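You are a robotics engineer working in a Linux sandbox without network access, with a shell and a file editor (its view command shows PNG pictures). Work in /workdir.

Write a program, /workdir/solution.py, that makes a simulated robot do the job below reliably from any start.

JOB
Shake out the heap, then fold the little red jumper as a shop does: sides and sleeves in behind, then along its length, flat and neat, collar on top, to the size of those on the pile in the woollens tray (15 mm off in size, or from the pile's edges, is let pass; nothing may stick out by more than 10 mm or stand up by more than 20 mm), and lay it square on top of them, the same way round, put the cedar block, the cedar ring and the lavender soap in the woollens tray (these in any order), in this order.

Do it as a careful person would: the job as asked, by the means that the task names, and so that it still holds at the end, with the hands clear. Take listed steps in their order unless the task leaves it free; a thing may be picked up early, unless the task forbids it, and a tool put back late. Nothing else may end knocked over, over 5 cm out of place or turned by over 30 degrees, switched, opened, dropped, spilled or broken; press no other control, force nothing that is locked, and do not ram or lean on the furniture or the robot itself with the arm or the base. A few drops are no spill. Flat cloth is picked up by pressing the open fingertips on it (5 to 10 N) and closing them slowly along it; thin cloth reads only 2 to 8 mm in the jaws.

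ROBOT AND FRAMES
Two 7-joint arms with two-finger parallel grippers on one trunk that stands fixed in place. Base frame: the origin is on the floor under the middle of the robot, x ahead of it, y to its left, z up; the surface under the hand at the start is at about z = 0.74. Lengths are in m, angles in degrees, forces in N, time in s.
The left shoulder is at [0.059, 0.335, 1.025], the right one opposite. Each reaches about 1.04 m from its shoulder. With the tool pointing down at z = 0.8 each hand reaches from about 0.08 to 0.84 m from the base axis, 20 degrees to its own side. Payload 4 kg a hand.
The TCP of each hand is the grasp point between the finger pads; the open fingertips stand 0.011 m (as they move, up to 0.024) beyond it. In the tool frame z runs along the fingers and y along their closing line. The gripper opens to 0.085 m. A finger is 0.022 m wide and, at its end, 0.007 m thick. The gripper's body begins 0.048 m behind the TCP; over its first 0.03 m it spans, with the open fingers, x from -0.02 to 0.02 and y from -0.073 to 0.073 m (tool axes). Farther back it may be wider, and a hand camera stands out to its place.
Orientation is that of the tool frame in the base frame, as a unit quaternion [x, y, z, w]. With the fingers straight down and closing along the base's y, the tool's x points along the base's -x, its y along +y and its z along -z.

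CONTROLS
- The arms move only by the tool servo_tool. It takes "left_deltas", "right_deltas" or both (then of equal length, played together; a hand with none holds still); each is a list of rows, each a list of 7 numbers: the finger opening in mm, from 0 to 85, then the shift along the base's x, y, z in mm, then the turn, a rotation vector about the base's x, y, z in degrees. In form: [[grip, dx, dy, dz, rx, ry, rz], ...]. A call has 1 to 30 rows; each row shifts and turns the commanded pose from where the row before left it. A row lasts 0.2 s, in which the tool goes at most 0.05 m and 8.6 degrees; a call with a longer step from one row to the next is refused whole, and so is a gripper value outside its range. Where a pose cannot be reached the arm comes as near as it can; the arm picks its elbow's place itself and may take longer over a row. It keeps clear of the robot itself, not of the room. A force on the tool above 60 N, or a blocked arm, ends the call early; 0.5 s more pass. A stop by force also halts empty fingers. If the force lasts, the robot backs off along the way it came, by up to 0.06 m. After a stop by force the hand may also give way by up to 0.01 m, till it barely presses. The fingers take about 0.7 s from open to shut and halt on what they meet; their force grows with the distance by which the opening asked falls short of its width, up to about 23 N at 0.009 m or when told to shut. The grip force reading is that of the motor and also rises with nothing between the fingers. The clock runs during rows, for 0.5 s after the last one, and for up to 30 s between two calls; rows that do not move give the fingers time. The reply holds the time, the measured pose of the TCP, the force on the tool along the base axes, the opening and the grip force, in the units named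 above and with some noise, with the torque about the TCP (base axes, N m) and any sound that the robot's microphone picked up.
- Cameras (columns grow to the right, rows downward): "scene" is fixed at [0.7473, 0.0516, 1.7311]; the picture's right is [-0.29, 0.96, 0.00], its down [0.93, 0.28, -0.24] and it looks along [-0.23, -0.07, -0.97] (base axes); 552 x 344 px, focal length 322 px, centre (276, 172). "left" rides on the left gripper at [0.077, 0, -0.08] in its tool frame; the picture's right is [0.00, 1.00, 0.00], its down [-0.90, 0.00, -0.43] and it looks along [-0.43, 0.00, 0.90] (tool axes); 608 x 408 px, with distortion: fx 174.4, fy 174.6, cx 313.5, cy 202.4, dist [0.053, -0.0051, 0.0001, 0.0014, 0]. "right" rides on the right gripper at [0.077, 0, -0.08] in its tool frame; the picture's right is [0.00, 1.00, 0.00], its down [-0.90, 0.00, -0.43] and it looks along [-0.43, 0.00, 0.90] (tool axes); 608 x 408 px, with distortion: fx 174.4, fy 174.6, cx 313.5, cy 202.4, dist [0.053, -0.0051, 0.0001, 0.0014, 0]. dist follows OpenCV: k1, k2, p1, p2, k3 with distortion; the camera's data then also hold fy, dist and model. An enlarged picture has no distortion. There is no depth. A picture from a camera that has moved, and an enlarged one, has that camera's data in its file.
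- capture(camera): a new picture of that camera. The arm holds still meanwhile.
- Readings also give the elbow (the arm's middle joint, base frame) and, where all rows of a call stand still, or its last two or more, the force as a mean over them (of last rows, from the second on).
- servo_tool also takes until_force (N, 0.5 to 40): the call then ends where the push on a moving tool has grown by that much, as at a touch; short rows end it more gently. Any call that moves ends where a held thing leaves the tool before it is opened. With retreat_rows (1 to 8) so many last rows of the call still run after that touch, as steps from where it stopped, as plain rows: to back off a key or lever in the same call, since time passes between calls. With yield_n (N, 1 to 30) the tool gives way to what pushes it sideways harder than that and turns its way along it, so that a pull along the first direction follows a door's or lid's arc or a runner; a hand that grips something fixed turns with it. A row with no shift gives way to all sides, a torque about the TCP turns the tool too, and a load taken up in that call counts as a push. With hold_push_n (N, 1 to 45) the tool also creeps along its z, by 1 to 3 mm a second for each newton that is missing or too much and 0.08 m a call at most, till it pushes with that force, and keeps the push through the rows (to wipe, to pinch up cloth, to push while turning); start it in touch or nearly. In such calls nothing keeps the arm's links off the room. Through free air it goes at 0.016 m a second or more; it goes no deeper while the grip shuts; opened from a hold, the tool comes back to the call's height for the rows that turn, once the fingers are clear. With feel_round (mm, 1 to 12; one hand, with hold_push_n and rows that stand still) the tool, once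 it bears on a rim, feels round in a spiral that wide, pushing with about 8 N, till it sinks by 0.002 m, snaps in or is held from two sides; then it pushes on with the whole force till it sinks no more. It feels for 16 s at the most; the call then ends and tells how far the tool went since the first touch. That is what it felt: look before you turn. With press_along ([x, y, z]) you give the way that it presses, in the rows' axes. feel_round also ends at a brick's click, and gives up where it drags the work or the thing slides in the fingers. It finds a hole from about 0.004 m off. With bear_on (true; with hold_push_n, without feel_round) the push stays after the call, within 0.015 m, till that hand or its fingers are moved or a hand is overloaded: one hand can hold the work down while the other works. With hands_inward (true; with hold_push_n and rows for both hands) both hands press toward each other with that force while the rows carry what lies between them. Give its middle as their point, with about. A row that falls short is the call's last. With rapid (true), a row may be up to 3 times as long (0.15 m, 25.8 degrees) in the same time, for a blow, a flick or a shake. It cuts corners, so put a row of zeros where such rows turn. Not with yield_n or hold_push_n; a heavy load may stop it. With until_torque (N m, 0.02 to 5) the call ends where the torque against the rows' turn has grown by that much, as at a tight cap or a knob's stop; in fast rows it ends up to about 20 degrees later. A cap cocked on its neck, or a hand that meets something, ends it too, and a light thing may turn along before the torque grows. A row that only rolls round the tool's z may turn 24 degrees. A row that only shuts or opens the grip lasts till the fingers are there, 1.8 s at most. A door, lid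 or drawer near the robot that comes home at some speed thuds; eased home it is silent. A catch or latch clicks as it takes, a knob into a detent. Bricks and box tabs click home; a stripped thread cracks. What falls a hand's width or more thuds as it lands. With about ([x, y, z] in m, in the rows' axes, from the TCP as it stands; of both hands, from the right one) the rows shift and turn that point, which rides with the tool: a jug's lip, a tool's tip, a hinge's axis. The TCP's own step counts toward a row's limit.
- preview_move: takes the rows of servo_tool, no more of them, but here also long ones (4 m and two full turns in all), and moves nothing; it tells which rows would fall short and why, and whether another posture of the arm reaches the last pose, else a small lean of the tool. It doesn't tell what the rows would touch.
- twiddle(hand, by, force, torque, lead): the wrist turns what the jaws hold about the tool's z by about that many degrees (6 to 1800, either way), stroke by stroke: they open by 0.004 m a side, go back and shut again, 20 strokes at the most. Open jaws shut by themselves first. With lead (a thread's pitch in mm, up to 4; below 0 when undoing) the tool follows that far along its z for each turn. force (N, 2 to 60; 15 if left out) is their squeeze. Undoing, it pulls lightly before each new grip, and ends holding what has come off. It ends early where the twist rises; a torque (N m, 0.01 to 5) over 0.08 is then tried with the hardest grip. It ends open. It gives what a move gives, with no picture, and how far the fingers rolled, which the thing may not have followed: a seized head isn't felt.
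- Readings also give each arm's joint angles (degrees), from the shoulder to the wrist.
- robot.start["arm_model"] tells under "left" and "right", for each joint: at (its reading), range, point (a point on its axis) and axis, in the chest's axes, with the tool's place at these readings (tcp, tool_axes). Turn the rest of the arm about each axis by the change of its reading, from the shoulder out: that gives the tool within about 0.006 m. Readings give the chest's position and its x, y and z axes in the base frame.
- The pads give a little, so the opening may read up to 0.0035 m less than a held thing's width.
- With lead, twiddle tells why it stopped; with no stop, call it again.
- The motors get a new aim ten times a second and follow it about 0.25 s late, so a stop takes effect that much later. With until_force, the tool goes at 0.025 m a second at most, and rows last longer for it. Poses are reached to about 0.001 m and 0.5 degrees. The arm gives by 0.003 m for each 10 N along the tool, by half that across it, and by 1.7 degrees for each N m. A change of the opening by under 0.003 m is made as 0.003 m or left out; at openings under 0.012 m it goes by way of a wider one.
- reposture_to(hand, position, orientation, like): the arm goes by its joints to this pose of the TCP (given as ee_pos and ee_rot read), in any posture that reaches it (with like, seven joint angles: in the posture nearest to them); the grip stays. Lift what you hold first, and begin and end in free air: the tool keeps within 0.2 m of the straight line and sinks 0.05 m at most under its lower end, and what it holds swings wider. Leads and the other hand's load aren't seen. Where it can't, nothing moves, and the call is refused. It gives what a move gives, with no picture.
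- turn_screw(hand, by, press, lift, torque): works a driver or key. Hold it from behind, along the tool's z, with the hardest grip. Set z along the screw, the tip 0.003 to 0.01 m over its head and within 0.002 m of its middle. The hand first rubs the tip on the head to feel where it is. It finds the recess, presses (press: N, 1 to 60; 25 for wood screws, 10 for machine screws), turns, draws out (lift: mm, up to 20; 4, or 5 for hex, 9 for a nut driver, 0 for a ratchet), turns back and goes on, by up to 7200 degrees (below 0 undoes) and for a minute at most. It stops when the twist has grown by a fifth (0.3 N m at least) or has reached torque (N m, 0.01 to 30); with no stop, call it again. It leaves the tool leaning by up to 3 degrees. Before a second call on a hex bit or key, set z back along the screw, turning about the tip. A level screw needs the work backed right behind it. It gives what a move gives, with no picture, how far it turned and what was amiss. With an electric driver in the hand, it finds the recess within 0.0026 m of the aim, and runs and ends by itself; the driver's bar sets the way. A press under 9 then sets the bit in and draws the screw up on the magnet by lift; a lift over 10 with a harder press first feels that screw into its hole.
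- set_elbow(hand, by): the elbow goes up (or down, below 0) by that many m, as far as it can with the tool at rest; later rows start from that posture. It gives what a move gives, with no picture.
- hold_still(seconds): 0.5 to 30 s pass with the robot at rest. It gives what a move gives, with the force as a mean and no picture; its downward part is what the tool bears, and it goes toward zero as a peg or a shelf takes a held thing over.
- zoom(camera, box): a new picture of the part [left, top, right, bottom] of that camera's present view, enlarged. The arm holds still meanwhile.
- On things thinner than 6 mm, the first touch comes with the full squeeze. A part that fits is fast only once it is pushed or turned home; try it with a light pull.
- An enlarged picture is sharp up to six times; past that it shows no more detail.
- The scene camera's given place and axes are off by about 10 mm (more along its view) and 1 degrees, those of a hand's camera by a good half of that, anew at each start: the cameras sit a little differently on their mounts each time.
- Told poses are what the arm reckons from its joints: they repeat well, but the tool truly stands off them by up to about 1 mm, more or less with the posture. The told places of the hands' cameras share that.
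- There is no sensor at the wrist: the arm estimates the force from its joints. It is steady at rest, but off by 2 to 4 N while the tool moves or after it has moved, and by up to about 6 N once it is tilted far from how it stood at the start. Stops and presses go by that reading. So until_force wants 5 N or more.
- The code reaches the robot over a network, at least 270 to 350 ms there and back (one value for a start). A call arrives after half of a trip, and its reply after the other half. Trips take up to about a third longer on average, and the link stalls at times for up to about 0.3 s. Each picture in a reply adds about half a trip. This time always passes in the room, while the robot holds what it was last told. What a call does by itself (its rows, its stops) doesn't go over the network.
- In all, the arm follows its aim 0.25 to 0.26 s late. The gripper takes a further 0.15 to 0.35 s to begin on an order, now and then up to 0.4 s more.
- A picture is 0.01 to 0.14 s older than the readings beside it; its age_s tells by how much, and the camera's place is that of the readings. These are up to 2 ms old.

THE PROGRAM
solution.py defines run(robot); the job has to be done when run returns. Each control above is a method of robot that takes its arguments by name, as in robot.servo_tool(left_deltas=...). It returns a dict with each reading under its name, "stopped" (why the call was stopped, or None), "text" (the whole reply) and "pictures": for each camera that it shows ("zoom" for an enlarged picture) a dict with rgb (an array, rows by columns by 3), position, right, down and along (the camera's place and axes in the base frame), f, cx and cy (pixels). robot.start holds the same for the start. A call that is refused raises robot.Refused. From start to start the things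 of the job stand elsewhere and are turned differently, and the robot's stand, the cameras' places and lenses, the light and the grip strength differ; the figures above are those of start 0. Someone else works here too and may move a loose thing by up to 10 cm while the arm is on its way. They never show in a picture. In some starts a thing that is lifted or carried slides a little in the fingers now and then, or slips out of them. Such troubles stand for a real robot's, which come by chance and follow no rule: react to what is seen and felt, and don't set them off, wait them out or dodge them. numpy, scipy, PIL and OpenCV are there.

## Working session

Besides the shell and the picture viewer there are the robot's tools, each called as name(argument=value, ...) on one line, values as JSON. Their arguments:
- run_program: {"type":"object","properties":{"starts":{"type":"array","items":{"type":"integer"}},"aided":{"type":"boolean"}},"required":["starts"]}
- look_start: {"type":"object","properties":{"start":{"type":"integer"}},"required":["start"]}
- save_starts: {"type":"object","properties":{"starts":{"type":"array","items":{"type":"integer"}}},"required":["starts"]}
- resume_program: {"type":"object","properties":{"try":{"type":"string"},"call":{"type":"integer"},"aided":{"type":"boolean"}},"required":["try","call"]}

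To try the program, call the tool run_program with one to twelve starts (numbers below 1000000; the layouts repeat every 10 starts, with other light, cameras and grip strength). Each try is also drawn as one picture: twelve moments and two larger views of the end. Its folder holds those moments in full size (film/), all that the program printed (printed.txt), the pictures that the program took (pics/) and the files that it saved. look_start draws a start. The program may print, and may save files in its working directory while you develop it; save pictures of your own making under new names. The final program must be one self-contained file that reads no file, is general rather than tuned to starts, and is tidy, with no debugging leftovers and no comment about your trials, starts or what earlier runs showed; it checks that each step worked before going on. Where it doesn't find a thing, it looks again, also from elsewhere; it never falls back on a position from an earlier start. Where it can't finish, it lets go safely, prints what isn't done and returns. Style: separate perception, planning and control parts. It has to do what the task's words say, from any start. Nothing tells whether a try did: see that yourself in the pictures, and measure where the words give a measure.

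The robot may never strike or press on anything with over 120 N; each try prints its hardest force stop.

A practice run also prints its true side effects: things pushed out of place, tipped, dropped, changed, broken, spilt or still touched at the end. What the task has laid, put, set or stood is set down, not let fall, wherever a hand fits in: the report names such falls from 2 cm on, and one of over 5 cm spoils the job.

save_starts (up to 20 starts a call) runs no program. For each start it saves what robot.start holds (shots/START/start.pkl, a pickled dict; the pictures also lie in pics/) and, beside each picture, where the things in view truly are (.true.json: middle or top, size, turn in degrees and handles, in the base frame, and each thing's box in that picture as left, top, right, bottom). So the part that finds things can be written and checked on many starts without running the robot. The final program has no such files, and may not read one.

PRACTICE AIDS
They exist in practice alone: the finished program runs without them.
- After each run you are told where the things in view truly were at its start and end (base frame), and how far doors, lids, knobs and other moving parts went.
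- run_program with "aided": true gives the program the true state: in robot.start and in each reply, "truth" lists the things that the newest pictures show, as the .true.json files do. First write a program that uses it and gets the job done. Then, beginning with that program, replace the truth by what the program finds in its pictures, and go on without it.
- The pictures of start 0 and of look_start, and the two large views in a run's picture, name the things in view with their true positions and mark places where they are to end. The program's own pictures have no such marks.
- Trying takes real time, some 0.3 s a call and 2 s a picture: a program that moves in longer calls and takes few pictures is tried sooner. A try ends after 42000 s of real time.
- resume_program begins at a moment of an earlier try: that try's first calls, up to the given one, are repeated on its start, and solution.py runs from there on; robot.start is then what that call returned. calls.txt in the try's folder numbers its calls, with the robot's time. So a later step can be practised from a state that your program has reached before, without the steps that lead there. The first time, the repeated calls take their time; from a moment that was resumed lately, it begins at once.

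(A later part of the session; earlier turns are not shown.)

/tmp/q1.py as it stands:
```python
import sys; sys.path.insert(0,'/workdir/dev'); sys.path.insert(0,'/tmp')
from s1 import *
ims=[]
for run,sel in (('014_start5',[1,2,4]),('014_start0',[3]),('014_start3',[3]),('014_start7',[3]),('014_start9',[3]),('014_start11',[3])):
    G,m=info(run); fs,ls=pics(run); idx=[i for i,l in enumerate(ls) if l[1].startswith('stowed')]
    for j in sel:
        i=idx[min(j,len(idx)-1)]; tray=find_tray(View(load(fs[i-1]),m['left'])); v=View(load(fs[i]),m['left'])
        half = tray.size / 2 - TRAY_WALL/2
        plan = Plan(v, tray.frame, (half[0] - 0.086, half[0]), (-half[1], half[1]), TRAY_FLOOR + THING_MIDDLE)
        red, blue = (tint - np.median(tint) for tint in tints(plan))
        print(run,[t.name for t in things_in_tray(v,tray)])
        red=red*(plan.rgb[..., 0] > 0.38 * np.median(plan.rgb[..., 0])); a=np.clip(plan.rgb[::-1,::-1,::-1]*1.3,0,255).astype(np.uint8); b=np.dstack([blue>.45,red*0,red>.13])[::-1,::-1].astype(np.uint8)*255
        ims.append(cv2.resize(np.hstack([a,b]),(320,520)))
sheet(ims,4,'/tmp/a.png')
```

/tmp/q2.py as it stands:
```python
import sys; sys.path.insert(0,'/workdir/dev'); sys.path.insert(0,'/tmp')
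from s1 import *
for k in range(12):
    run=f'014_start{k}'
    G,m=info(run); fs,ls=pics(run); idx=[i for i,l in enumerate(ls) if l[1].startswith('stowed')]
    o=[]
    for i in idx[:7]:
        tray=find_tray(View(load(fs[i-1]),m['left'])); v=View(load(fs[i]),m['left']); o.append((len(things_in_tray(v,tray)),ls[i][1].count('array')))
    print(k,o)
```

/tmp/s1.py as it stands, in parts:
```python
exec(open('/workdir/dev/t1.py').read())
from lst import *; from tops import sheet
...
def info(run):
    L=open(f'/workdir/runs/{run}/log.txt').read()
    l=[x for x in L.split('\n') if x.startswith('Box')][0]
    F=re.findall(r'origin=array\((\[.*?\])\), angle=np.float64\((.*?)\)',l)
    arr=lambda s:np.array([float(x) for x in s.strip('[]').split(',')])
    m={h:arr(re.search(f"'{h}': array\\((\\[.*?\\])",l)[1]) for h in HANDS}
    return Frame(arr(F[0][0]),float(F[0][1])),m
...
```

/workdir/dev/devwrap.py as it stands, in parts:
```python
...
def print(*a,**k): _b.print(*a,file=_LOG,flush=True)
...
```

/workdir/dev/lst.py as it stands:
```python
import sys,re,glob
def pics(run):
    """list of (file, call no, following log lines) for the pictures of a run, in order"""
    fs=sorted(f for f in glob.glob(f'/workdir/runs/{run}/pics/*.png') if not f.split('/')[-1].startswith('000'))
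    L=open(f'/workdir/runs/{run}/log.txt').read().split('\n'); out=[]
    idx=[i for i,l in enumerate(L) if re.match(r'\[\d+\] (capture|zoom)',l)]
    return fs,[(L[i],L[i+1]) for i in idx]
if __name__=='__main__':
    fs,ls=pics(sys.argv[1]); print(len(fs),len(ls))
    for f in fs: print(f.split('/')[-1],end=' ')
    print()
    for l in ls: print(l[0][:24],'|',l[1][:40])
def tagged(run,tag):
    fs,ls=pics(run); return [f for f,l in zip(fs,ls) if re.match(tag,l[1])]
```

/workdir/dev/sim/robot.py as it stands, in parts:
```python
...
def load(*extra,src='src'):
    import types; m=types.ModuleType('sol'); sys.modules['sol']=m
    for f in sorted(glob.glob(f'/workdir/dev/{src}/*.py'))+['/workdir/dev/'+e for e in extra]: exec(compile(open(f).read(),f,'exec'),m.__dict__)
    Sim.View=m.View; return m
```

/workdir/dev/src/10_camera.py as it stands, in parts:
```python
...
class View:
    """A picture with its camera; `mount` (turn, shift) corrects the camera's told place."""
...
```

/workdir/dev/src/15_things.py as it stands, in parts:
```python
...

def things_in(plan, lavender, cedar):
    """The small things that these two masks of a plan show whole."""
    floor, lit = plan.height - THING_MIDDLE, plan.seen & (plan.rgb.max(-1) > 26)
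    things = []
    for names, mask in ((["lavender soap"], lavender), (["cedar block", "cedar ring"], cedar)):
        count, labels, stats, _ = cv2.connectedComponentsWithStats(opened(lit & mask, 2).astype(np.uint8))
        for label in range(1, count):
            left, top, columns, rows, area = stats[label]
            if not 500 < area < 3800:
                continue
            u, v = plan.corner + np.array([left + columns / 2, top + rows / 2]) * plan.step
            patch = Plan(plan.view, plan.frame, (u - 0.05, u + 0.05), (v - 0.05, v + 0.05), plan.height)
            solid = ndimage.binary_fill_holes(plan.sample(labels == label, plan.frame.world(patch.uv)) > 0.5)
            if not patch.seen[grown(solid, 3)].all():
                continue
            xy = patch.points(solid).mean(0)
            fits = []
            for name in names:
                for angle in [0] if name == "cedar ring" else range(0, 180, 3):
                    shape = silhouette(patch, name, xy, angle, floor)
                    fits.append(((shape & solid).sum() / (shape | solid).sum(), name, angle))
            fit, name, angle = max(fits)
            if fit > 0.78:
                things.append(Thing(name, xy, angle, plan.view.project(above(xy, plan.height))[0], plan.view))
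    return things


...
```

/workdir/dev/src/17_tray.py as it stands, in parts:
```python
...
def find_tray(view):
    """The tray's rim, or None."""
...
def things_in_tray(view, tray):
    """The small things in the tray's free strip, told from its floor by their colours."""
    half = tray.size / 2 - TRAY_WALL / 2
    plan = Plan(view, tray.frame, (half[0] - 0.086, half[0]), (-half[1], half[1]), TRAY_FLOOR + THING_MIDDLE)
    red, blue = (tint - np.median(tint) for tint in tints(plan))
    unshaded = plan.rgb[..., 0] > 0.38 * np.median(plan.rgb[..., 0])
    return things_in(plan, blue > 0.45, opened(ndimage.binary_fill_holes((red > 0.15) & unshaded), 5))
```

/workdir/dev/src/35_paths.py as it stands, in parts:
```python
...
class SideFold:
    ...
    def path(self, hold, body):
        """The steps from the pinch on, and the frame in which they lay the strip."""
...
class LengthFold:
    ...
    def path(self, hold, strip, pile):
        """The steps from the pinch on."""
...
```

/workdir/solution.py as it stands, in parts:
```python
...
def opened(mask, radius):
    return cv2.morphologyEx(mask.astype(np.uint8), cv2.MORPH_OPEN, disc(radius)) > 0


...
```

```bash
cd /workdir/dev; cat > /tmp/q3.py <<'E'
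import sys; sys.path.insert(0,'/workdir/dev'); sys.path.insert(0,'/tmp')
src=open('/workdir/dev/src/15_things.py').read().replace("            if fit > 0.78:","            print(round(fit,2),name,area,xy)\n            if fit > 0.78:")
from s1 import *
import s1
exec(src,s1.__dict__)
for run,j in (('014_start5',2),('014_start5',4),('014_start3',3)):
    G,m=info(run); fs,ls=pics(run); idx=[i for i,l in enumerate(ls) if l[1].startswith('stowed')]
    i=idx[j]; tray=find_tray(View(load(fs[i-1]),m['left'])); v=View(load(fs[i]),m['left']); s1.things_in_tray(v,tray); print()
E
OMP_NUM_THREADS=1 python3 /tmp/q3.py
```

```text
0.94 lavender soap 1496 [0.361 0.117]
0.72 cedar ring 1406 [0.434 0.113]

0.91 lavender soap 1496 [0.361 0.117]
0.68 cedar block 1791 [0.433 0.114]

0.9 lavender soap 1532 [0.367 0.128]
0.89 cedar block 1386 [0.441 0.131]
0.83 cedar ring 1272 [0.511 0.132]
```

```bash
cd /workdir/dev; python3 - <<'E'
def sub(f,a,b):
    s=open(f).read(); assert s.count(a)==1,(f,a,s.count(a)); open(f,'w').write(s.replace(a,b))
sub('src/15_things.py','def things_in(plan, lavender, cedar):','def things_in(plan, lavender, cedar, least_fit=0.78):')
sub('src/15_things.py','if fit > 0.78:','if fit > least_fit:')
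sub('src/17_tray.py','''    unshaded = plan.rgb[..., 0] > 0.38 * np.median(plan.rgb[..., 0])
    return things_in(plan, blue > 0.45, opened(ndimage.binary_fill_holes((red > 0.15) & unshaded), 5))''','''    cedar = ndimage.binary_fill_holes((red > 0.16) & (plan.rgb[..., 0] > 0.38 * np.median(plan.rgb[..., 0])))
    return things_in(plan, blue > 0.45, opened(cedar, 5), 0.66)''')
E
OMP_NUM_THREADS=1 python3 /tmp/q1.py; OMP_NUM_THREADS=1 python3 /tmp/q2.py;  ./build.sh "e8.py dry.py"; for k in 2; do OMP_NUM_THREADS=1 python3 mock.py $k q; grep -n "Traceback\|SETBACK\|undone\|RESULT" /tmp/log.txt; done; ./build.sh e8.py; python3 -m py_compile ../solution.py; grep -c "_tips_at" ../solution.py
```

```text
014_start5 ['lavender soap']
014_start5 ['lavender soap', 'cedar ring']
014_start5 ['lavender soap', 'cedar block']
014_start0 ['lavender soap', 'cedar block', 'cedar ring']
014_start3 ['lavender soap', 'cedar block', 'cedar ring']
014_start7 ['lavender soap', 'cedar block']
014_start9 ['lavender soap', 'cedar block']
014_start11 ['lavender soap', 'cedar ring', 'cedar block']
0 [(0, 0), (1, 1), (2, 2), (3, 3)]
1 [(0, 0), (1, 1), (2, 2), (3, 3)]
2 [(0, 0), (1, 1), (2, 2), (3, 3)]
3 [(0, 0), (1, 1), (2, 2), (3, 3)]
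4 [(0, 0), (1, 1), (2, 2), (2, 2), (3, 3)]
5 [(0, 0), (1, 1), (2, 1), (2, 1), (2, 1), (2, 1), (2, 1)]
6 [(0, 0), (1, 1), (2, 2), (3, 3)]
7 [(0, 0), (1, 1), (1, 1), (2, 2), (3, 3)]
8 [(0, 0), (1, 1), (2, 2), (3, 3)]
9 [(0, 0), (1, 1), (2, 2), (2, 2), (2, 2), (3, 3)]
10 [(0, 0), (1, 1), (2, 2), (3, 3)]
11 [(0, 0), (1, 1), (2, 2), (3, 3)]
awake 179.65000000000003 t 580.95
168:RESULT []
302:RESULT []
372:undone []
0
```

run_program(starts=[0,1,2,3,4,5,6,7,8,9,10,11], aided=true)

```text
start 0: the program ran to its end; ended at 1007 s after 507 calls; force stops 0; side effects: none; picture: runs/015_start0/film.png
truly, at the start (base frame, m): little red jumper middle [0.471, -0.312, 0.764], its own corners (two of the hem, then the upper outer ends) [[0.484, -0.216, 0.745], [0.559, -0.398, 0.743], [0.496, -0.355, 0.748], [0.416, -0.318, 0.743]], the middle of its top edge [0.537, -0.288, 0.741], 20% lying open; cedar block middle [0.666, 0.179, 0.75], turned -82.0 degrees; woollens tray top [0.415, 0.075, 0.745], turned -88.0 degrees; cedar ring middle [0.631, -0.098, 0.748], turned 74.0 degrees; lavender soap middle [0.717, -0.227, 0.75], turned -65.0 degrees; folded jumper middle [0.435, 0.045, 0.783], turned -87.0 degrees; folded jumper middle [0.439, 0.053, 0.758], turned -90.0 degrees; woollens tray middle [0.415, 0.075, 0.751], turned -88.0 degrees
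truly, at the end (base frame, m): little red jumper middle [0.408, 0.042, 0.809], its own corners (two of the hem, then the upper outer ends) [[0.363, 0.06, 0.8], [0.419, 0.036, 0.801], [0.469, 0.011, 0.801], [0.468, 0.088, 0.808]], the middle of its top edge [0.505, 0.051, 0.802], 25% lying open; cedar block middle [0.497, 0.174, 0.755], turned -179.0 degrees; cedar ring middle [0.426, 0.17, 0.753], turned 19.0 degrees; lavender soap middle [0.353, 0.169, 0.755], turned -179.0 degrees; folded jumper middle [0.435, 0.045, 0.783], turned -87.0 degrees; woollens tray middle [0.415, 0.075, 0.751], turned -88.0 degrees; folded jumper middle [0.439, 0.053, 0.758], turned -90.0 degrees

start 1: the program ran to its end; ended at 977 s after 490 calls; force stops 0; side effects: none; picture: runs/015_start1/film.png
truly, at the start (base frame, m): little red jumper middle [0.471, -0.312, 0.764], its own corners (two of the hem, then the upper outer ends) [[0.484, -0.216, 0.745], [0.559, -0.398, 0.743], [0.496, -0.355, 0.748], [0.416, -0.318, 0.743]], the middle of its top edge [0.537, -0.288, 0.741], 20% lying open; cedar block middle [0.66, 0.085, 0.75], turned -47.0 degrees; woollens tray top [0.418, 0.028, 0.745], turned -93.0 degrees; cedar ring middle [0.698, -0.065, 0.748], turned 66.0 degrees; lavender soap middle [0.693, 0.004, 0.75], turned -81.0 degrees; folded jumper middle [0.435, -0.004, 0.783], turned -92.0 degrees; folded jumper middle [0.444, 0.004, 0.758], turned -95.0 degrees; woollens tray middle [0.418, 0.028, 0.751], turned -93.0 degrees
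truly, at the end (base frame, m): little red jumper middle [0.41, -0.007, 0.81], its own corners (two of the hem, then the upper outer ends) [[0.402, 0.005, 0.802], [0.347, -0.047, 0.814], [0.485, -0.05, 0.806], [0.475, 0.008, 0.801]], the middle of its top edge [0.511, -0.003, 0.803], 22% lying open; cedar block middle [0.508, 0.117, 0.755], turned 177.0 degrees; cedar ring middle [0.436, 0.121, 0.753], turned 5.0 degrees; lavender soap middle [0.365, 0.126, 0.755], turned -93.0 degrees; folded jumper middle [0.435, -0.004, 0.783], turned -92.0 degrees; woollens tray middle [0.418, 0.028, 0.751], turned -93.0 degrees; folded jumper middle [0.444, 0.004, 0.758], turned -95.0 degrees
truly, parts that move: light switch rocker turns from -7 (shut) to 7 (open) degrees: 7 at the start, 7 to 7 on the way, 7 at the end

start 2: the program ran to its end; ended at 916 s after 436 calls; force stops 0; side effects: none; picture: runs/015_start2/film.png
truly, at the start (base frame, m): little red jumper middle [0.464, -0.33, 0.763], its own corners (two of the hem, then the upper outer ends) [[0.377, -0.369, 0.742], [0.375, -0.301, 0.743], [0.463, -0.256, 0.753], [0.527, -0.364, 0.745]], the middle of its top edge [0.486, -0.276, 0.742], 20% lying open; cedar block middle [0.716, 0.087, 0.75], turned -68.0 degrees; woollens tray top [0.417, 0.051, 0.745], turned -93.0 degrees; cedar ring middle [0.626, -0.067, 0.748], turned 59.0 degrees; lavender soap middle [0.699, -0.081, 0.75], turned -91.0 degrees; folded jumper middle [0.434, 0.019, 0.783], turned -92.0 degrees; folded jumper middle [0.443, 0.027, 0.758], turned -95.0 degrees; woollens tray middle [0.417, 0.051, 0.751], turned -93.0 degrees
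truly, at the end (base frame, m): little red jumper middle [0.403, 0.019, 0.809], its own corners (two of the hem, then the upper outer ends) [[0.349, 0.061, 0.813], [0.395, -0.006, 0.801], [0.462, -0.004, 0.801], [0.464, 0.064, 0.806]], the middle of its top edge [0.503, 0.017, 0.802], 23% lying open; cedar block middle [0.509, 0.142, 0.755], turned 177.0 degrees; cedar ring middle [0.363, 0.149, 0.753], turned 1.0 degrees; lavender soap middle [0.435, 0.145, 0.755], turned 177.0 degrees; folded jumper middle [0.434, 0.019, 0.783], turned -92.0 degrees; woollens tray middle [0.417, 0.051, 0.751], turned -93.0 degrees; folded jumper middle [0.443, 0.027, 0.758], turned -95.0 degrees

start 3: the program ran to its end; ended at 780 s after 365 calls; force stops 0; side effects: none; picture: runs/015_start3/film.png
truly, at the start (base frame, m): little red jumper middle [0.464, -0.33, 0.763], its own corners (two of the hem, then the upper outer ends) [[0.377, -0.369, 0.742], [0.375, -0.301, 0.743], [0.463, -0.256, 0.753], [0.527, -0.364, 0.745]], the middle of its top edge [0.486, -0.276, 0.742], 20% lying open; cedar block middle [0.713, 0.145, 0.75], turned -75.0 degrees; woollens tray top [0.429, 0.034, 0.745], turned -88.0 degrees; cedar ring middle [0.747, -0.148, 0.748], turned 127.0 degrees; lavender soap middle [0.632, -0.105, 0.75], turned -85.0 degrees; folded jumper middle [0.449, 0.005, 0.783], turned -87.0 degrees; folded jumper middle [0.453, 0.013, 0.758], turned -90.0 degrees; woollens tray middle [0.429, 0.034, 0.751], turned -88.0 degrees
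truly, at the end (base frame, m): little red jumper middle [0.423, 0.001, 0.81], its own corners (two of the hem, then the upper outer ends) [[0.402, 0.01, 0.802], [0.37, -0.034, 0.819], [0.496, -0.047, 0.817], [0.489, 0.027, 0.801]], the middle of its top edge [0.521, 0.016, 0.8], 23% lying open; cedar block middle [0.441, 0.133, 0.755], turned -178.0 degrees; cedar ring middle [0.512, 0.131, 0.753], turned 19.0 degrees; lavender soap middle [0.369, 0.127, 0.755], turned -179.0 degrees; folded jumper middle [0.449, 0.005, 0.783], turned -87.0 degrees; woollens tray middle [0.429, 0.034, 0.751], turned -88.0 degrees; folded jumper middle [0.453, 0.013, 0.758], turned -90.0 degrees

start 4: the program ran to its end; ended at 1040 s after 478 calls; force stops 0; side effects: none; picture: runs/015_start4/film.png
truly, at the start (base frame, m): little red jumper middle [0.464, -0.33, 0.763], its own corners (two of the hem, then the upper outer ends) [[0.377, -0.369, 0.742], [0.375, -0.301, 0.743], [0.463, -0.256, 0.753], [0.527, -0.364, 0.745]], the middle of its top edge [0.486, -0.276, 0.742], 20% lying open; cedar block middle [0.733, 0.167, 0.75], turned -85.0 degrees; woollens tray top [0.412, 0.092, 0.745], turned -91.0 degrees; cedar ring middle [0.624, 0.024, 0.748], turned 102.0 degrees; lavender soap middle [0.7, -0.191, 0.75], turned -79.0 degrees; folded jumper middle [0.43, 0.061, 0.783], turned -89.0 degrees; folded jumper middle [0.437, 0.069, 0.758], turned -92.0 degrees; woollens tray middle [0.412, 0.092, 0.751], turned -91.0 degrees
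truly, at the end (base frame, m): little red jumper middle [0.402, 0.057, 0.81], its own corners (two of the hem, then the upper outer ends) [[0.39, 0.066, 0.801], [0.342, 0.01, 0.816], [0.47, 0.023, 0.812], [0.471, 0.078, 0.801]], the middle of its top edge [0.504, 0.053, 0.803], 22% lying open; cedar block middle [0.427, 0.188, 0.755], turned 180.0 degrees; cedar ring middle [0.498, 0.188, 0.753], turned 40.0 degrees; lavender soap middle [0.354, 0.186, 0.755], turned 179.0 degrees; folded jumper middle [0.43, 0.061, 0.783], turned -89.0 degrees; woollens tray middle [0.412, 0.092, 0.751], turned -91.0 degrees; folded jumper middle [0.437, 0.069, 0.758], turned -92.0 degrees

start 5: the program ran to its end; ended at 876 s after 430 calls; force stops 0; side effects: none; picture: runs/015_start5/film.png
truly, at the start (base frame, m): little red jumper middle [0.459, -0.318, 0.764], its own corners (two of the hem, then the upper outer ends) [[0.446, -0.414, 0.745], [0.371, -0.232, 0.743], [0.435, -0.275, 0.748], [0.514, -0.312, 0.743]], the middle of its top edge [0.393, -0.342, 0.741], 20% lying open; cedar block middle [0.636, 0.142, 0.75], turned -99.0 degrees; woollens tray top [0.413, 0.005, 0.745], turned -93.0 degrees; cedar ring middle [0.697, 0.074, 0.748], turned 53.0 degrees; lavender soap middle [0.679, -0.115, 0.75], turned -91.0 degrees; folded jumper middle [0.431, -0.026, 0.783], turned -91.0 degrees; folded jumper middle [0.438, -0.018, 0.758], turned -94.0 degrees; woollens tray middle [0.413, 0.005, 0.751], turned -93.0 degrees
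truly, at the end (base frame, m): little red jumper middle [0.403, -0.029, 0.81], its own corners (two of the hem, then the upper outer ends) [[0.35, -0.005, 0.807], [0.347, -0.068, 0.82], [0.471, -0.074, 0.806], [0.481, -0.005, 0.803]], the middle of its top edge [0.506, -0.027, 0.801], 22% lying open; cedar block middle [0.502, 0.1, 0.755], turned 177.0 degrees; cedar ring middle [0.431, 0.102, 0.753], turned -21.0 degrees; lavender soap middle [0.358, 0.104, 0.755], turned 178.0 degrees; folded jumper middle [0.43, -0.021, 0.783], turned -91.0 degrees; woollens tray middle [0.413, 0.006, 0.751], turned -93.0 degrees; folded jumper middle [0.438, -0.015, 0.758], turned -94.0 degrees

start 6: the program ran to its end; ended at 793 s after 383 calls; force stops 0; side effects: none; picture: runs/015_start6/film.png
truly, at the start (base frame, m): little red jumper middle [0.459, -0.318, 0.764], its own corners (two of the hem, then the upper outer ends) [[0.446, -0.414, 0.745], [0.371, -0.232, 0.743], [0.435, -0.275, 0.748], [0.514, -0.312, 0.743]], the middle of its top edge [0.393, -0.342, 0.741], 20% lying open; cedar block middle [0.639, 0.173, 0.75], turned -99.0 degrees; woollens tray top [0.429, 0.065, 0.745], turned -85.0 degrees; cedar ring middle [0.694, 0.071, 0.748], turned 86.0 degrees; lavender soap middle [0.692, -0.176, 0.75], turned -76.0 degrees; folded jumper middle [0.451, 0.037, 0.783], turned -84.0 degrees; folded jumper middle [0.453, 0.049, 0.758], turned -86.0 degrees; woollens tray middle [0.429, 0.065, 0.751], turned -85.0 degrees
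truly, at the end (base frame, m): little red jumper middle [0.422, 0.031, 0.809], its own corners (two of the hem, then the upper outer ends) [[0.401, 0.057, 0.804], [0.364, 0.016, 0.806], [0.494, -0.023, 0.815], [0.482, 0.09, 0.807]], the middle of its top edge [0.523, 0.041, 0.802], 24% lying open; cedar block middle [0.506, 0.167, 0.755], turned -175.0 degrees; cedar ring middle [0.435, 0.161, 0.753], turned 24.0 degrees; lavender soap middle [0.363, 0.154, 0.755], turned -176.0 degrees; folded jumper middle [0.451, 0.037, 0.783], turned -84.0 degrees; woollens tray middle [0.429, 0.065, 0.751], turned -85.0 degrees; folded jumper middle [0.453, 0.049, 0.758], turned -86.0 degrees

start 7: the program ran to its end; ended at 790 s after 336 calls; force stops 0; side effects: none; picture: runs/015_start7/film.png
truly, at the start (base frame, m): little red jumper middle [0.464, -0.33, 0.763], its own corners (two of the hem, then the upper outer ends) [[0.377, -0.369, 0.742], [0.375, -0.301, 0.743], [0.463, -0.256, 0.753], [0.527, -0.364, 0.745]], the middle of its top edge [0.486, -0.276, 0.742], 20% lying open; cedar block middle [0.706, -0.055, 0.75], turned -114.0 degrees; woollens tray top [0.442, 0.087, 0.745], turned -93.0 degrees; cedar ring middle [0.68, 0.065, 0.748], turned 74.0 degrees; lavender soap middle [0.741, -0.14, 0.75], turned -107.0 degrees; folded jumper middle [0.459, 0.056, 0.783], turned -92.0 degrees; folded jumper middle [0.468, 0.063, 0.758], turned -95.0 degrees; woollens tray middle [0.442, 0.087, 0.751], turned -93.0 degrees
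truly, at the end (base frame, m): little red jumper middle [0.461, -0.393, 0.745], its own corners (two of the hem, then the upper outer ends) [[0.268, -0.59, 0.75], [0.313, -0.207, 0.745], [0.374, -0.237, 0.749], [0.395, -0.487, 0.749]], the middle of its top edge [0.341, -0.397, 0.742], 78% lying open; cedar block middle [0.706, -0.055, 0.75], turned -114.0 degrees; woollens tray top [0.442, 0.087, 0.745], turned -93.0 degrees; cedar ring middle [0.68, 0.065, 0.748], turned 74.0 degrees; lavender soap middle [0.653, 0.139, 0.75], turned -114.0 degrees; folded jumper middle [0.459, 0.056, 0.783], turned -92.0 degrees; woollens tray middle [0.442, 0.087, 0.751], turned -93.0 degrees; folded jumper middle [0.468, 0.063, 0.758], turned -95.0 degrees

start 8: the program ran to its end; ended at 1016 s after 497 calls; force stops 0; side effects: none; picture: runs/015_start8/film.png
truly, at the start (base frame, m): little red jumper middle [0.459, -0.317, 0.764], its own corners (two of the hem, then the upper outer ends) [[0.446, -0.414, 0.745], [0.371, -0.232, 0.743], [0.435, -0.275, 0.748], [0.514, -0.312, 0.743]], the middle of its top edge [0.393, -0.341, 0.741], 20% lying open; cedar block middle [0.69, 0.035, 0.75], turned -121.0 degrees; woollens tray top [0.418, 0.036, 0.745], turned -89.0 degrees; cedar ring middle [0.648, -0.092, 0.748], turned 117.0 degrees; lavender soap middle [0.737, -0.231, 0.75], turned -110.0 degrees; folded jumper middle [0.438, 0.006, 0.783], turned -87.0 degrees; folded jumper middle [0.443, 0.015, 0.758], turned -90.0 degrees; woollens tray middle [0.418, 0.036, 0.751], turned -89.0 degrees
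truly, at the end (base frame, m): little red jumper middle [0.41, 0.007, 0.809], its own corners (two of the hem, then the upper outer ends) [[0.382, 0.037, 0.807], [0.354, -0.02, 0.801], [0.463, -0.047, 0.816], [0.477, 0.044, 0.801]], the middle of its top edge [0.507, 0.005, 0.804], 25% lying open; cedar block middle [0.428, 0.131, 0.755], turned -178.0 degrees; cedar ring middle [0.499, 0.133, 0.753], turned 64.0 degrees; lavender soap middle [0.356, 0.132, 0.755], turned -178.0 degrees; folded jumper middle [0.438, 0.006, 0.783], turned -87.0 degrees; woollens tray middle [0.418, 0.036, 0.751], turned -89.0 degrees; folded jumper middle [0.443, 0.015, 0.758], turned -90.0 degrees

start 9: the program ran to its end; ended at 723 s after 336 calls; force stops 0; side effects: none; picture: runs/015_start9/film.png
truly, at the start (base frame, m): little red jumper middle [0.471, -0.312, 0.764], its own corners (two of the hem, then the upper outer ends) [[0.484, -0.216, 0.745], [0.559, -0.398, 0.743], [0.496, -0.355, 0.748], [0.416, -0.318, 0.743]], the middle of its top edge [0.537, -0.288, 0.741], 20% lying open; cedar block middle [0.661, 0.156, 0.75], turned -52.0 degrees; woollens tray top [0.422, 0.082, 0.745], turned -83.0 degrees; cedar ring middle [0.654, -0.016, 0.748], turned 75.0 degrees; lavender soap middle [0.697, -0.087, 0.75], turned -78.0 degrees; folded jumper middle [0.445, 0.054, 0.783], turned -82.0 degrees; folded jumper middle [0.447, 0.069, 0.758], turned -85.0 degrees; woollens tray middle [0.422, 0.082, 0.751], turned -83.0 degrees
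truly, at the end (base frame, m): little red jumper middle [0.457, -0.375, 0.746], its own corners (two of the hem, then the upper outer ends) [[0.254, -0.492, 0.75], [0.31, -0.145, 0.741], [0.406, -0.245, 0.741], [0.397, -0.544, 0.741]], the middle of its top edge [0.337, -0.391, 0.742], 79% lying open; cedar block middle [0.661, 0.156, 0.75], turned -52.0 degrees; woollens tray top [0.422, 0.082, 0.745], turned -83.0 degrees; cedar ring middle [0.654, -0.016, 0.748], turned 75.0 degrees; lavender soap middle [0.697, -0.087, 0.75], turned -78.0 degrees; folded jumper middle [0.445, 0.054, 0.783], turned -82.0 degrees; woollens tray middle [0.422, 0.082, 0.751], turned -83.0 degrees; folded jumper middle [0.447, 0.069, 0.758], turned -85.0 degrees

start 10: the program ran to its end; ended at 1027 s after 484 calls; force stops 0; side effects: none; picture: runs/015_start10/film.png
truly, at the start (base frame, m): little red jumper middle [0.471, -0.312, 0.764], its own corners (two of the hem, then the upper outer ends) [[0.484, -0.216, 0.745], [0.559, -0.398, 0.743], [0.496, -0.355, 0.748], [0.416, -0.318, 0.743]], the middle of its top edge [0.537, -0.288, 0.741], 20% lying open; cedar block middle [0.666, 0.179, 0.75], turned -82.0 degrees; woollens tray top [0.415, 0.075, 0.745], turned -88.0 degrees; cedar ring middle [0.631, -0.098, 0.748], turned 74.0 degrees; lavender soap middle [0.717, -0.227, 0.75], turned -65.0 degrees; folded jumper middle [0.435, 0.045, 0.783], turned -87.0 degrees; folded jumper middle [0.439, 0.053, 0.758], turned -90.0 degrees; woollens tray middle [0.415, 0.075, 0.751], turned -88.0 degrees
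truly, at the end (base frame, m): little red jumper middle [0.405, 0.04, 0.81], its own corners (two of the hem, then the upper outer ends) [[0.425, 0.035, 0.805], [0.347, -0.005, 0.816], [0.473, 0.011, 0.811], [0.445, 0.079, 0.803]], the middle of its top edge [0.504, 0.05, 0.801], 22% lying open; cedar block middle [0.426, 0.171, 0.755], turned -179.0 degrees; cedar ring middle [0.498, 0.17, 0.753], turned 19.0 degrees; lavender soap middle [0.353, 0.169, 0.755], turned -178.0 degrees; folded jumper middle [0.435, 0.045, 0.783], turned -87.0 degrees; woollens tray middle [0.415, 0.075, 0.751], turned -88.0 degrees; folded jumper middle [0.439, 0.053, 0.758], turned -90.0 degrees

start 11: the program ran to its end; ended at 547 s after 230 calls; force stops 0; side effects: none; picture: runs/015_start11/film.png
truly, at the start (base frame, m): little red jumper middle [0.471, -0.312, 0.764], its own corners (two of the hem, then the upper outer ends) [[0.484, -0.216, 0.745], [0.559, -0.398, 0.743], [0.496, -0.355, 0.748], [0.416, -0.318, 0.743]], the middle of its top edge [0.537, -0.288, 0.741], 20% lying open; cedar block middle [0.66, 0.085, 0.75], turned -47.0 degrees; woollens tray top [0.418, 0.028, 0.745], turned -93.0 degrees; cedar ring middle [0.698, -0.065, 0.748], turned 66.0 degrees; lavender soap middle [0.693, 0.004, 0.75], turned -81.0 degrees; folded jumper middle [0.435, -0.004, 0.783], turned -92.0 degrees; folded jumper middle [0.444, 0.004, 0.758], turned -95.0 degrees; woollens tray middle [0.418, 0.028, 0.751], turned -93.0 degrees
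truly, at the end (base frame, m): little red jumper middle [0.456, -0.53, 0.768], its own corners (two of the hem, then the upper outer ends) [[0.435, -0.473, 0.77], [0.426, -0.451, 0.743], [0.454, -0.499, 0.747], [0.461, -0.569, 0.741]], the middle of its top edge [0.409, -0.534, 0.741], 13% lying open; cedar block middle [0.66, 0.085, 0.75], turned -47.0 degrees; woollens tray top [0.418, 0.028, 0.745], turned -93.0 degrees; cedar ring middle [0.698, -0.065, 0.748], turned 66.0 degrees; lavender soap middle [0.693, 0.004, 0.75], turned -81.0 degrees; folded jumper middle [0.435, -0.004, 0.783], turned -92.0 degrees; woollens tray middle [0.418, 0.028, 0.751], turned -93.0 degrees; folded jumper middle [0.444, 0.004, 0.758], turned -95.0 degrees
```

```bash
cd /workdir/runs; for k in 0 1 2 3 4 5 6 7 8 9 10 11; do echo "=== $k"; grep -n "^ROUND\|^RESULT\|^SETBACK\|Setback:\|^undone\|^Stopped\|DIFFERS\|SHORT\|text:\|^real\|Error" 015_start$k/log.txt | cut -c1-210; done
```

```text
=== 0
38:     text: stopped in row 5 (right hand): the force on the tool changed by as much as was asked; the commanded pose now lies on the row's line, as far along as the tool got
43:ROUND 0 J {} K {} P 0
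249:RESULT ["the packet isn't square on the pile", 'something stands up from the packet']
250:ROUND 1 J {'shoulder': (0.094, 0.318), 'hem': (0.08, 0.02), 'side_turn': (0.204, 0.164), 'sleeve_turn': 0.39} K {'top': 0.154, 'ridge': -0.051} P 1
325:DIFFERS [ 0.458 -0.167]
334:DIFFERS [ 0.458 -0.166]
343:DIFFERS [ 0.458 -0.167]
345:     text: stopped in row 7 (right hand): the held thing left the tool; the commanded pose is now the measured one
489:RESULT ["the collar isn't on top", "the packet's size is off", "the packet isn't square on the pile", 'something stands up from the packet']
515:     text: stopped in row 5 (left hand): the force on the tool changed by as much as was asked; the commanded pose now lies on the row's line, as far along as the tool got
548:     text: stopped in row 5 (left hand): the force on the tool changed by as much as was asked; the commanded pose now lies on the row's line, as far along as the tool got
567:     text: stopped in row 5 (left hand): the force on the tool changed by as much as was asked; the commanded pose now lies on the row's line, as far along as the tool got
586:undone ["the collar isn't on top", "the packet's size is off", 'something stands up from the packet', 'the packet has been moved']
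587:real 16021
=== 1
30:ROUND 0 J {'shoulder': (0.094, 0.318), 'hem': (0.08, 0.02), 'side_turn': (0.204, 0.164), 'sleeve_turn': 0.39} K {'top': 0.154, 'ridge': -0.051} P 0
235:RESULT ['something stands up from the packet']
236:ROUND 1 J {'hem': (0.072, 0.02), 'side_turn': (0.199, 0.148), 'sleeve_shift': 0.045} K {'inset': 0.03} P 1
482:RESULT ['something stands up from the packet']
507:     text: stopped in row 5 (left hand): the force on the tool changed by as much as was asked; the commanded pose now lies on the row's line, as far along as the tool got
562:undone ['something stands up from the packet']
563:real 15960
=== 2
30:ROUND 0 J {'hem': (0.072, 0.02), 'side_turn': (0.199, 0.148), 'sleeve_shift': 0.045} K {'inset': 0.03} P 1
64:DIFFERS [ 0.456 -0.188]
73:DIFFERS [ 0.456 -0.188]
82:DIFFERS [ 0.456 -0.187]
84:     text: stopped in row 7 (left hand): the held thing left the tool; the commanded pose is now the measured one
202:RESULT ["the packet's size is off", "the packet isn't square on the pile"]
203:ROUND 1 J {} K {'opening': 72, 'top': 0.155, 'ridge': -0.055} P 2
265:     text: stopped in row 7 (left hand): the held thing left the tool; the commanded pose is now the measured one
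342:     text: stopped in row 9 (left hand): the held thing left the tool; the commanded pose is now the measured one
410:RESULT ['something stands up from the packet']
450:     text: stopped in row 5 (left hand): the force on the tool changed by as much as was asked; the commanded pose now lies on the row's line, as far along as the tool got
487:     text: stopped in row 5 (left hand): the force on the tool changed by as much as was asked; the commanded pose now lies on the row's line, as far along as the tool got
506:undone ['something stands up from the packet']
507:real 15109
=== 3
42:ROUND 0 J {} K {'opening': 72, 'top': 0.155, 'ridge': -0.055} P 1
78:     text: stopped in row 7 (right hand): the held thing left the tool; the commanded pose is now the measured one
95:DIFFERS [ 0.467 -0.39 ]
101:SETBACK Traceback (most recent call last):
110:<run_path>.Setback: the hem doesn't show
113:ROUND 1 J {'shoulder': (0.094, 0.318), 'hem': (0.08, 0.02), 'side_turn': (0.204, 0.164), 'sleeve_turn': 0.39} K {} P 2
187:     text: stopped in row 7 (right hand): the held thing left the tool; the commanded pose is now the measured one
346:RESULT ['something stands up from the packet']
372:     text: stopped in row 5 (left hand): the force on the tool changed by as much as was asked; the commanded pose now lies on the row's line, as far along as the tool got
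391:     text: stopped in row 5 (left hand): the force on the tool changed by as much as was asked; the commanded pose now lies on the row's line, as far along as the tool got
409:     text: stopped in row 5 (left hand): the force on the tool changed by as much as was asked; the commanded pose now lies on the row's line, as far along as the tool got
428:undone []
429:real 11300
=== 4
42:ROUND 0 J {'shoulder': (0.094, 0.318), 'hem': (0.08, 0.02), 'side_turn': (0.204, 0.164), 'sleeve_turn': 0.39} K {} P 2
110:     text: stopped in row 9 (left hand): the held thing left the tool; the commanded pose is now the measured one
127:DIFFERS [ 0.674 -0.884]
151:     text: stopped in row 7 (left hand): the held thing left the tool; the commanded pose is now the measured one
168:DIFFERS [ 0.383 -0.421]
176:DIFFERS [ 0.384 -0.42 ]
184:DIFFERS [ 0.383 -0.421]
195:SETBACK Traceback (most recent call last):
211:<run_path>.Setback: the hem doesn't show
213:ROUND 1 J {'hem': (0.072, 0.02), 'side_turn': (0.199, 0.148), 'sleeve_shift': 0.045} K {'top': 0.154, 'ridge': -0.051} P 3
306:DIFFERS [ 0.416 -0.421]
314:DIFFERS [ 0.416 -0.421]
322:DIFFERS [ 0.416 -0.421]
477:RESULT ["the packet isn't square on the pile", 'something stands up from the packet']
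503:     text: stopped in row 5 (left hand): the force on the tool changed by as much as was asked; the commanded pose now lies on the row's line, as far along as the tool got
522:     text: stopped in row 5 (left hand): the force on the tool changed by as much as was asked; the commanded pose now lies on the row's line, as far along as the tool got
565:undone ["the packet isn't square on the pile", 'something stands up from the packet']
566:real 15689
=== 5
38:     text: stopped in row 5 (right hand): the force on the tool changed by as much as was asked; the commanded pose now lies on the row's line, as far along as the tool got
43:ROUND 0 J {'hem': (0.072, 0.02), 'side_turn': (0.199, 0.148), 'sleeve_shift': 0.045} K {'top': 0.154, 'ridge': -0.051} P 2
63:     text: stopped in row 7 (right hand): the held thing left the tool; the commanded pose is now the measured one
81:     text: stopped in row 12 (right hand): the held thing left the tool; the commanded pose is now the measured one
169:     text: stopped in row 9 (left hand): the held thing left the tool; the commanded pose is now the measured one
237:RESULT ["the collar isn't on top", "the packet isn't square on the pile"]
238:ROUND 1 J {} K {'inset': 0.03} P 3
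277:     text: stopped in row 7 (right hand): the held thing left the tool; the commanded pose is now the measured one
409:RESULT []
435:     text: stopped in row 5 (left hand): the force on the tool changed by as much as was asked; the commanded pose now lies on the row's line, as far along as the tool got
479:     text: stopped in row 5 (left hand): the force on the tool changed by as much as was asked; the commanded pose now lies on the row's line, as far along as the tool got
498:undone []
499:real 13418
=== 6
42:ROUND 0 J {} K {'inset': 0.03} P 3
104:SETBACK Traceback (most recent call last):
120:<run_path>.Setback: the hem doesn't show
122:ROUND 1 J {'shoulder': (0.094, 0.318), 'hem': (0.08, 0.02), 'side_turn': (0.204, 0.164), 'sleeve_turn': 0.39} K {'opening': 72, 'top': 0.155, 'ridge': -0.055} P 0
369:RESULT ['the packet is rucked up', "the packet's size is off", "the packet isn't square on the pile", 'something stands up from the packet']
395:     text: stopped in row 5 (left hand): the force on the tool changed by as much as was asked; the commanded pose now lies on the row's line, as far along as the tool got
414:     text: stopped in row 5 (left hand): the force on the tool changed by as much as was asked; the commanded pose now lies on the row's line, as far along as the tool got
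451:undone ['the packet is rucked up', "the packet's size is off", "the packet isn't square on the pile", 'something stands up from the packet']
452:real 12597
=== 7
42:ROUND 0 J {'shoulder': (0.094, 0.318), 'hem': (0.08, 0.02), 'side_turn': (0.204, 0.164), 'sleeve_turn': 0.39} K {'opening': 72, 'top': 0.155, 'ridge': -0.055} P 3
78:     text: stopped in row 7 (left hand): the held thing left the tool; the commanded pose is now the measured one
112:     text: stopped in row 7 (right hand): the held thing left the tool; the commanded pose is now the measured one
146:     text: stopped in row 7 (left hand): the held thing left the tool; the commanded pose is now the measured one
195:ROUND 1 J {'hem': (0.072, 0.02), 'side_turn': (0.199, 0.148), 'sleeve_shift': 0.045} K {} P 0
231:     text: stopped in row 7 (left hand): the held thing left the tool; the commanded pose is now the measured one
248:DIFFERS [ 0.403 -0.42 ]
256:DIFFERS [ 0.403 -0.42 ]
264:DIFFERS [ 0.403 -0.42 ]
281:DIFFERS [ 0.271 -0.406]
290:DIFFERS [ 0.285 -0.413]
299:DIFFERS [ 0.288 -0.415]
314:DIFFERS [ 0.679 -0.271]
322:DIFFERS [ 0.678 -0.27 ]
330:DIFFERS [ 0.679 -0.271]
345:DIFFERS [ 0.673 -0.273]
353:DIFFERS [ 0.672 -0.272]
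361:DIFFERS [ 0.671 -0.272]
372:SETBACK Traceback (most recent call last):
380:<run_path>.Setback: the jumper doesn't come to lie flat
391:Stopped: the jumper isn't on the pile.
394:undone ["the jumper isn't folded onto the pile", "the small things aren't in the tray"]
395:real 11979
=== 8
38:     text: stopped in row 5 (right hand): the force on the tool changed by as much as was asked; the commanded pose now lies on the row's line, as far along as the tool got
43:ROUND 0 J {'hem': (0.072, 0.02), 'side_turn': (0.199, 0.148), 'sleeve_shift': 0.045} K {} P 0
77:DIFFERS [ 0.453 -0.156]
86:DIFFERS [ 0.453 -0.156]
95:DIFFERS [ 0.453 -0.156]
239:RESULT ["the packet isn't square on the pile", 'something stands up from the packet']
240:ROUND 1 J {} K {'top': 0.154, 'ridge': -0.051} P 1
307:DIFFERS [ 0.455 -0.16 ]
316:DIFFERS [ 0.455 -0.16 ]
325:DIFFERS [ 0.455 -0.16 ]
327:     text: stopped in row 11 (right hand): the held thing left the tool; the commanded pose is now the measured one
498:RESULT ["the collar isn't on top", "the packet's size is off", 'something stands up from the packet']
524:     text: stopped in row 5 (left hand): the force on the tool changed by as much as was asked; the commanded pose now lies on the row's line, as far along as the tool got
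543:     text: stopped in row 5 (left hand): the force on the tool changed by as much as was asked; the commanded pose now lies on the row's line, as far along as the tool got
579:undone ["the collar isn't on top", "the packet's size is off", 'something stands up from the packet', 'the packet has been moved']
580:real 14744
=== 9
30:ROUND 0 J {} K {'top': 0.154, 'ridge': -0.051} P 0
236:RESULT ['something stands up from the packet']
237:ROUND 1 J {'shoulder': (0.094, 0.318), 'hem': (0.08, 0.02), 'side_turn': (0.204, 0.164), 'sleeve_turn': 0.39} K {'inset': 0.03} P 1
371:SETBACK Traceback (most recent call last):
388:<run_path>.Setback: the hem doesn't show
399:Stopped: the jumper isn't on the pile.
402:undone ["the jumper isn't folded onto the pile", "the small things aren't in the tray"]
403:real 13711
=== 10
38:     text: stopped in row 4 (right hand): the force on the tool changed by as much as was asked; the commanded pose now lies on the row's line, as far along as the tool got
43:ROUND 0 J {'shoulder': (0.094, 0.318), 'hem': (0.08, 0.02), 'side_turn': (0.204, 0.164), 'sleeve_turn': 0.39} K {'inset': 0.03} P 1
125:DIFFERS [ 0.669 -0.276]
133:DIFFERS [ 0.668 -0.276]
141:DIFFERS [ 0.672 -0.281]
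240:RESULT ['the packet is rucked up', "the packet's size is off", "the packet isn't square on the pile", 'something sticks out of the packet']
241:ROUND 1 J {'hem': (0.072, 0.02), 'side_turn': (0.199, 0.148), 'sleeve_shift': 0.045} K {'opening': 72, 'top': 0.155, 'ridge': -0.055} P 2
428:     text: stopped in row 10 (left hand): the held thing left the tool; the commanded pose is now the measured one
474:RESULT ['the packet is rucked up', 'something stands up from the packet']
500:     text: stopped in row 5 (left hand): the force on the tool changed by as much as was asked; the commanded pose now lies on the row's line, as far along as the tool got
536:     text: stopped in row 5 (left hand): the force on the tool changed by as much as was asked; the commanded pose now lies on the row's line, as far along as the tool got
555:undone ['the packet is rucked up', 'something stands up from the packet']
556:real 17172
=== 11
30:ROUND 0 J {'hem': (0.072, 0.02), 'side_turn': (0.199, 0.148), 'sleeve_shift': 0.045} K {'opening': 72, 'top': 0.155, 'ridge': -0.055} P 1
50:     text: stopped in row 7 (right hand): the held thing left the tool; the commanded pose is now the measured one
100:DIFFERS [ 0.247 -0.379]
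109:DIFFERS [ 0.248 -0.381]
118:DIFFERS [ 0.247 -0.379]
161:ROUND 1 J {} K {} P 2
247:SETBACK Traceback (most recent call last):
259:<run_path>.Setback: the cuffs weren't found
273:Stopped: the jumper isn't on the pile.
276:undone ["the jumper isn't folded onto the pile", "the small things aren't in the tray"]
277:real 10619
```

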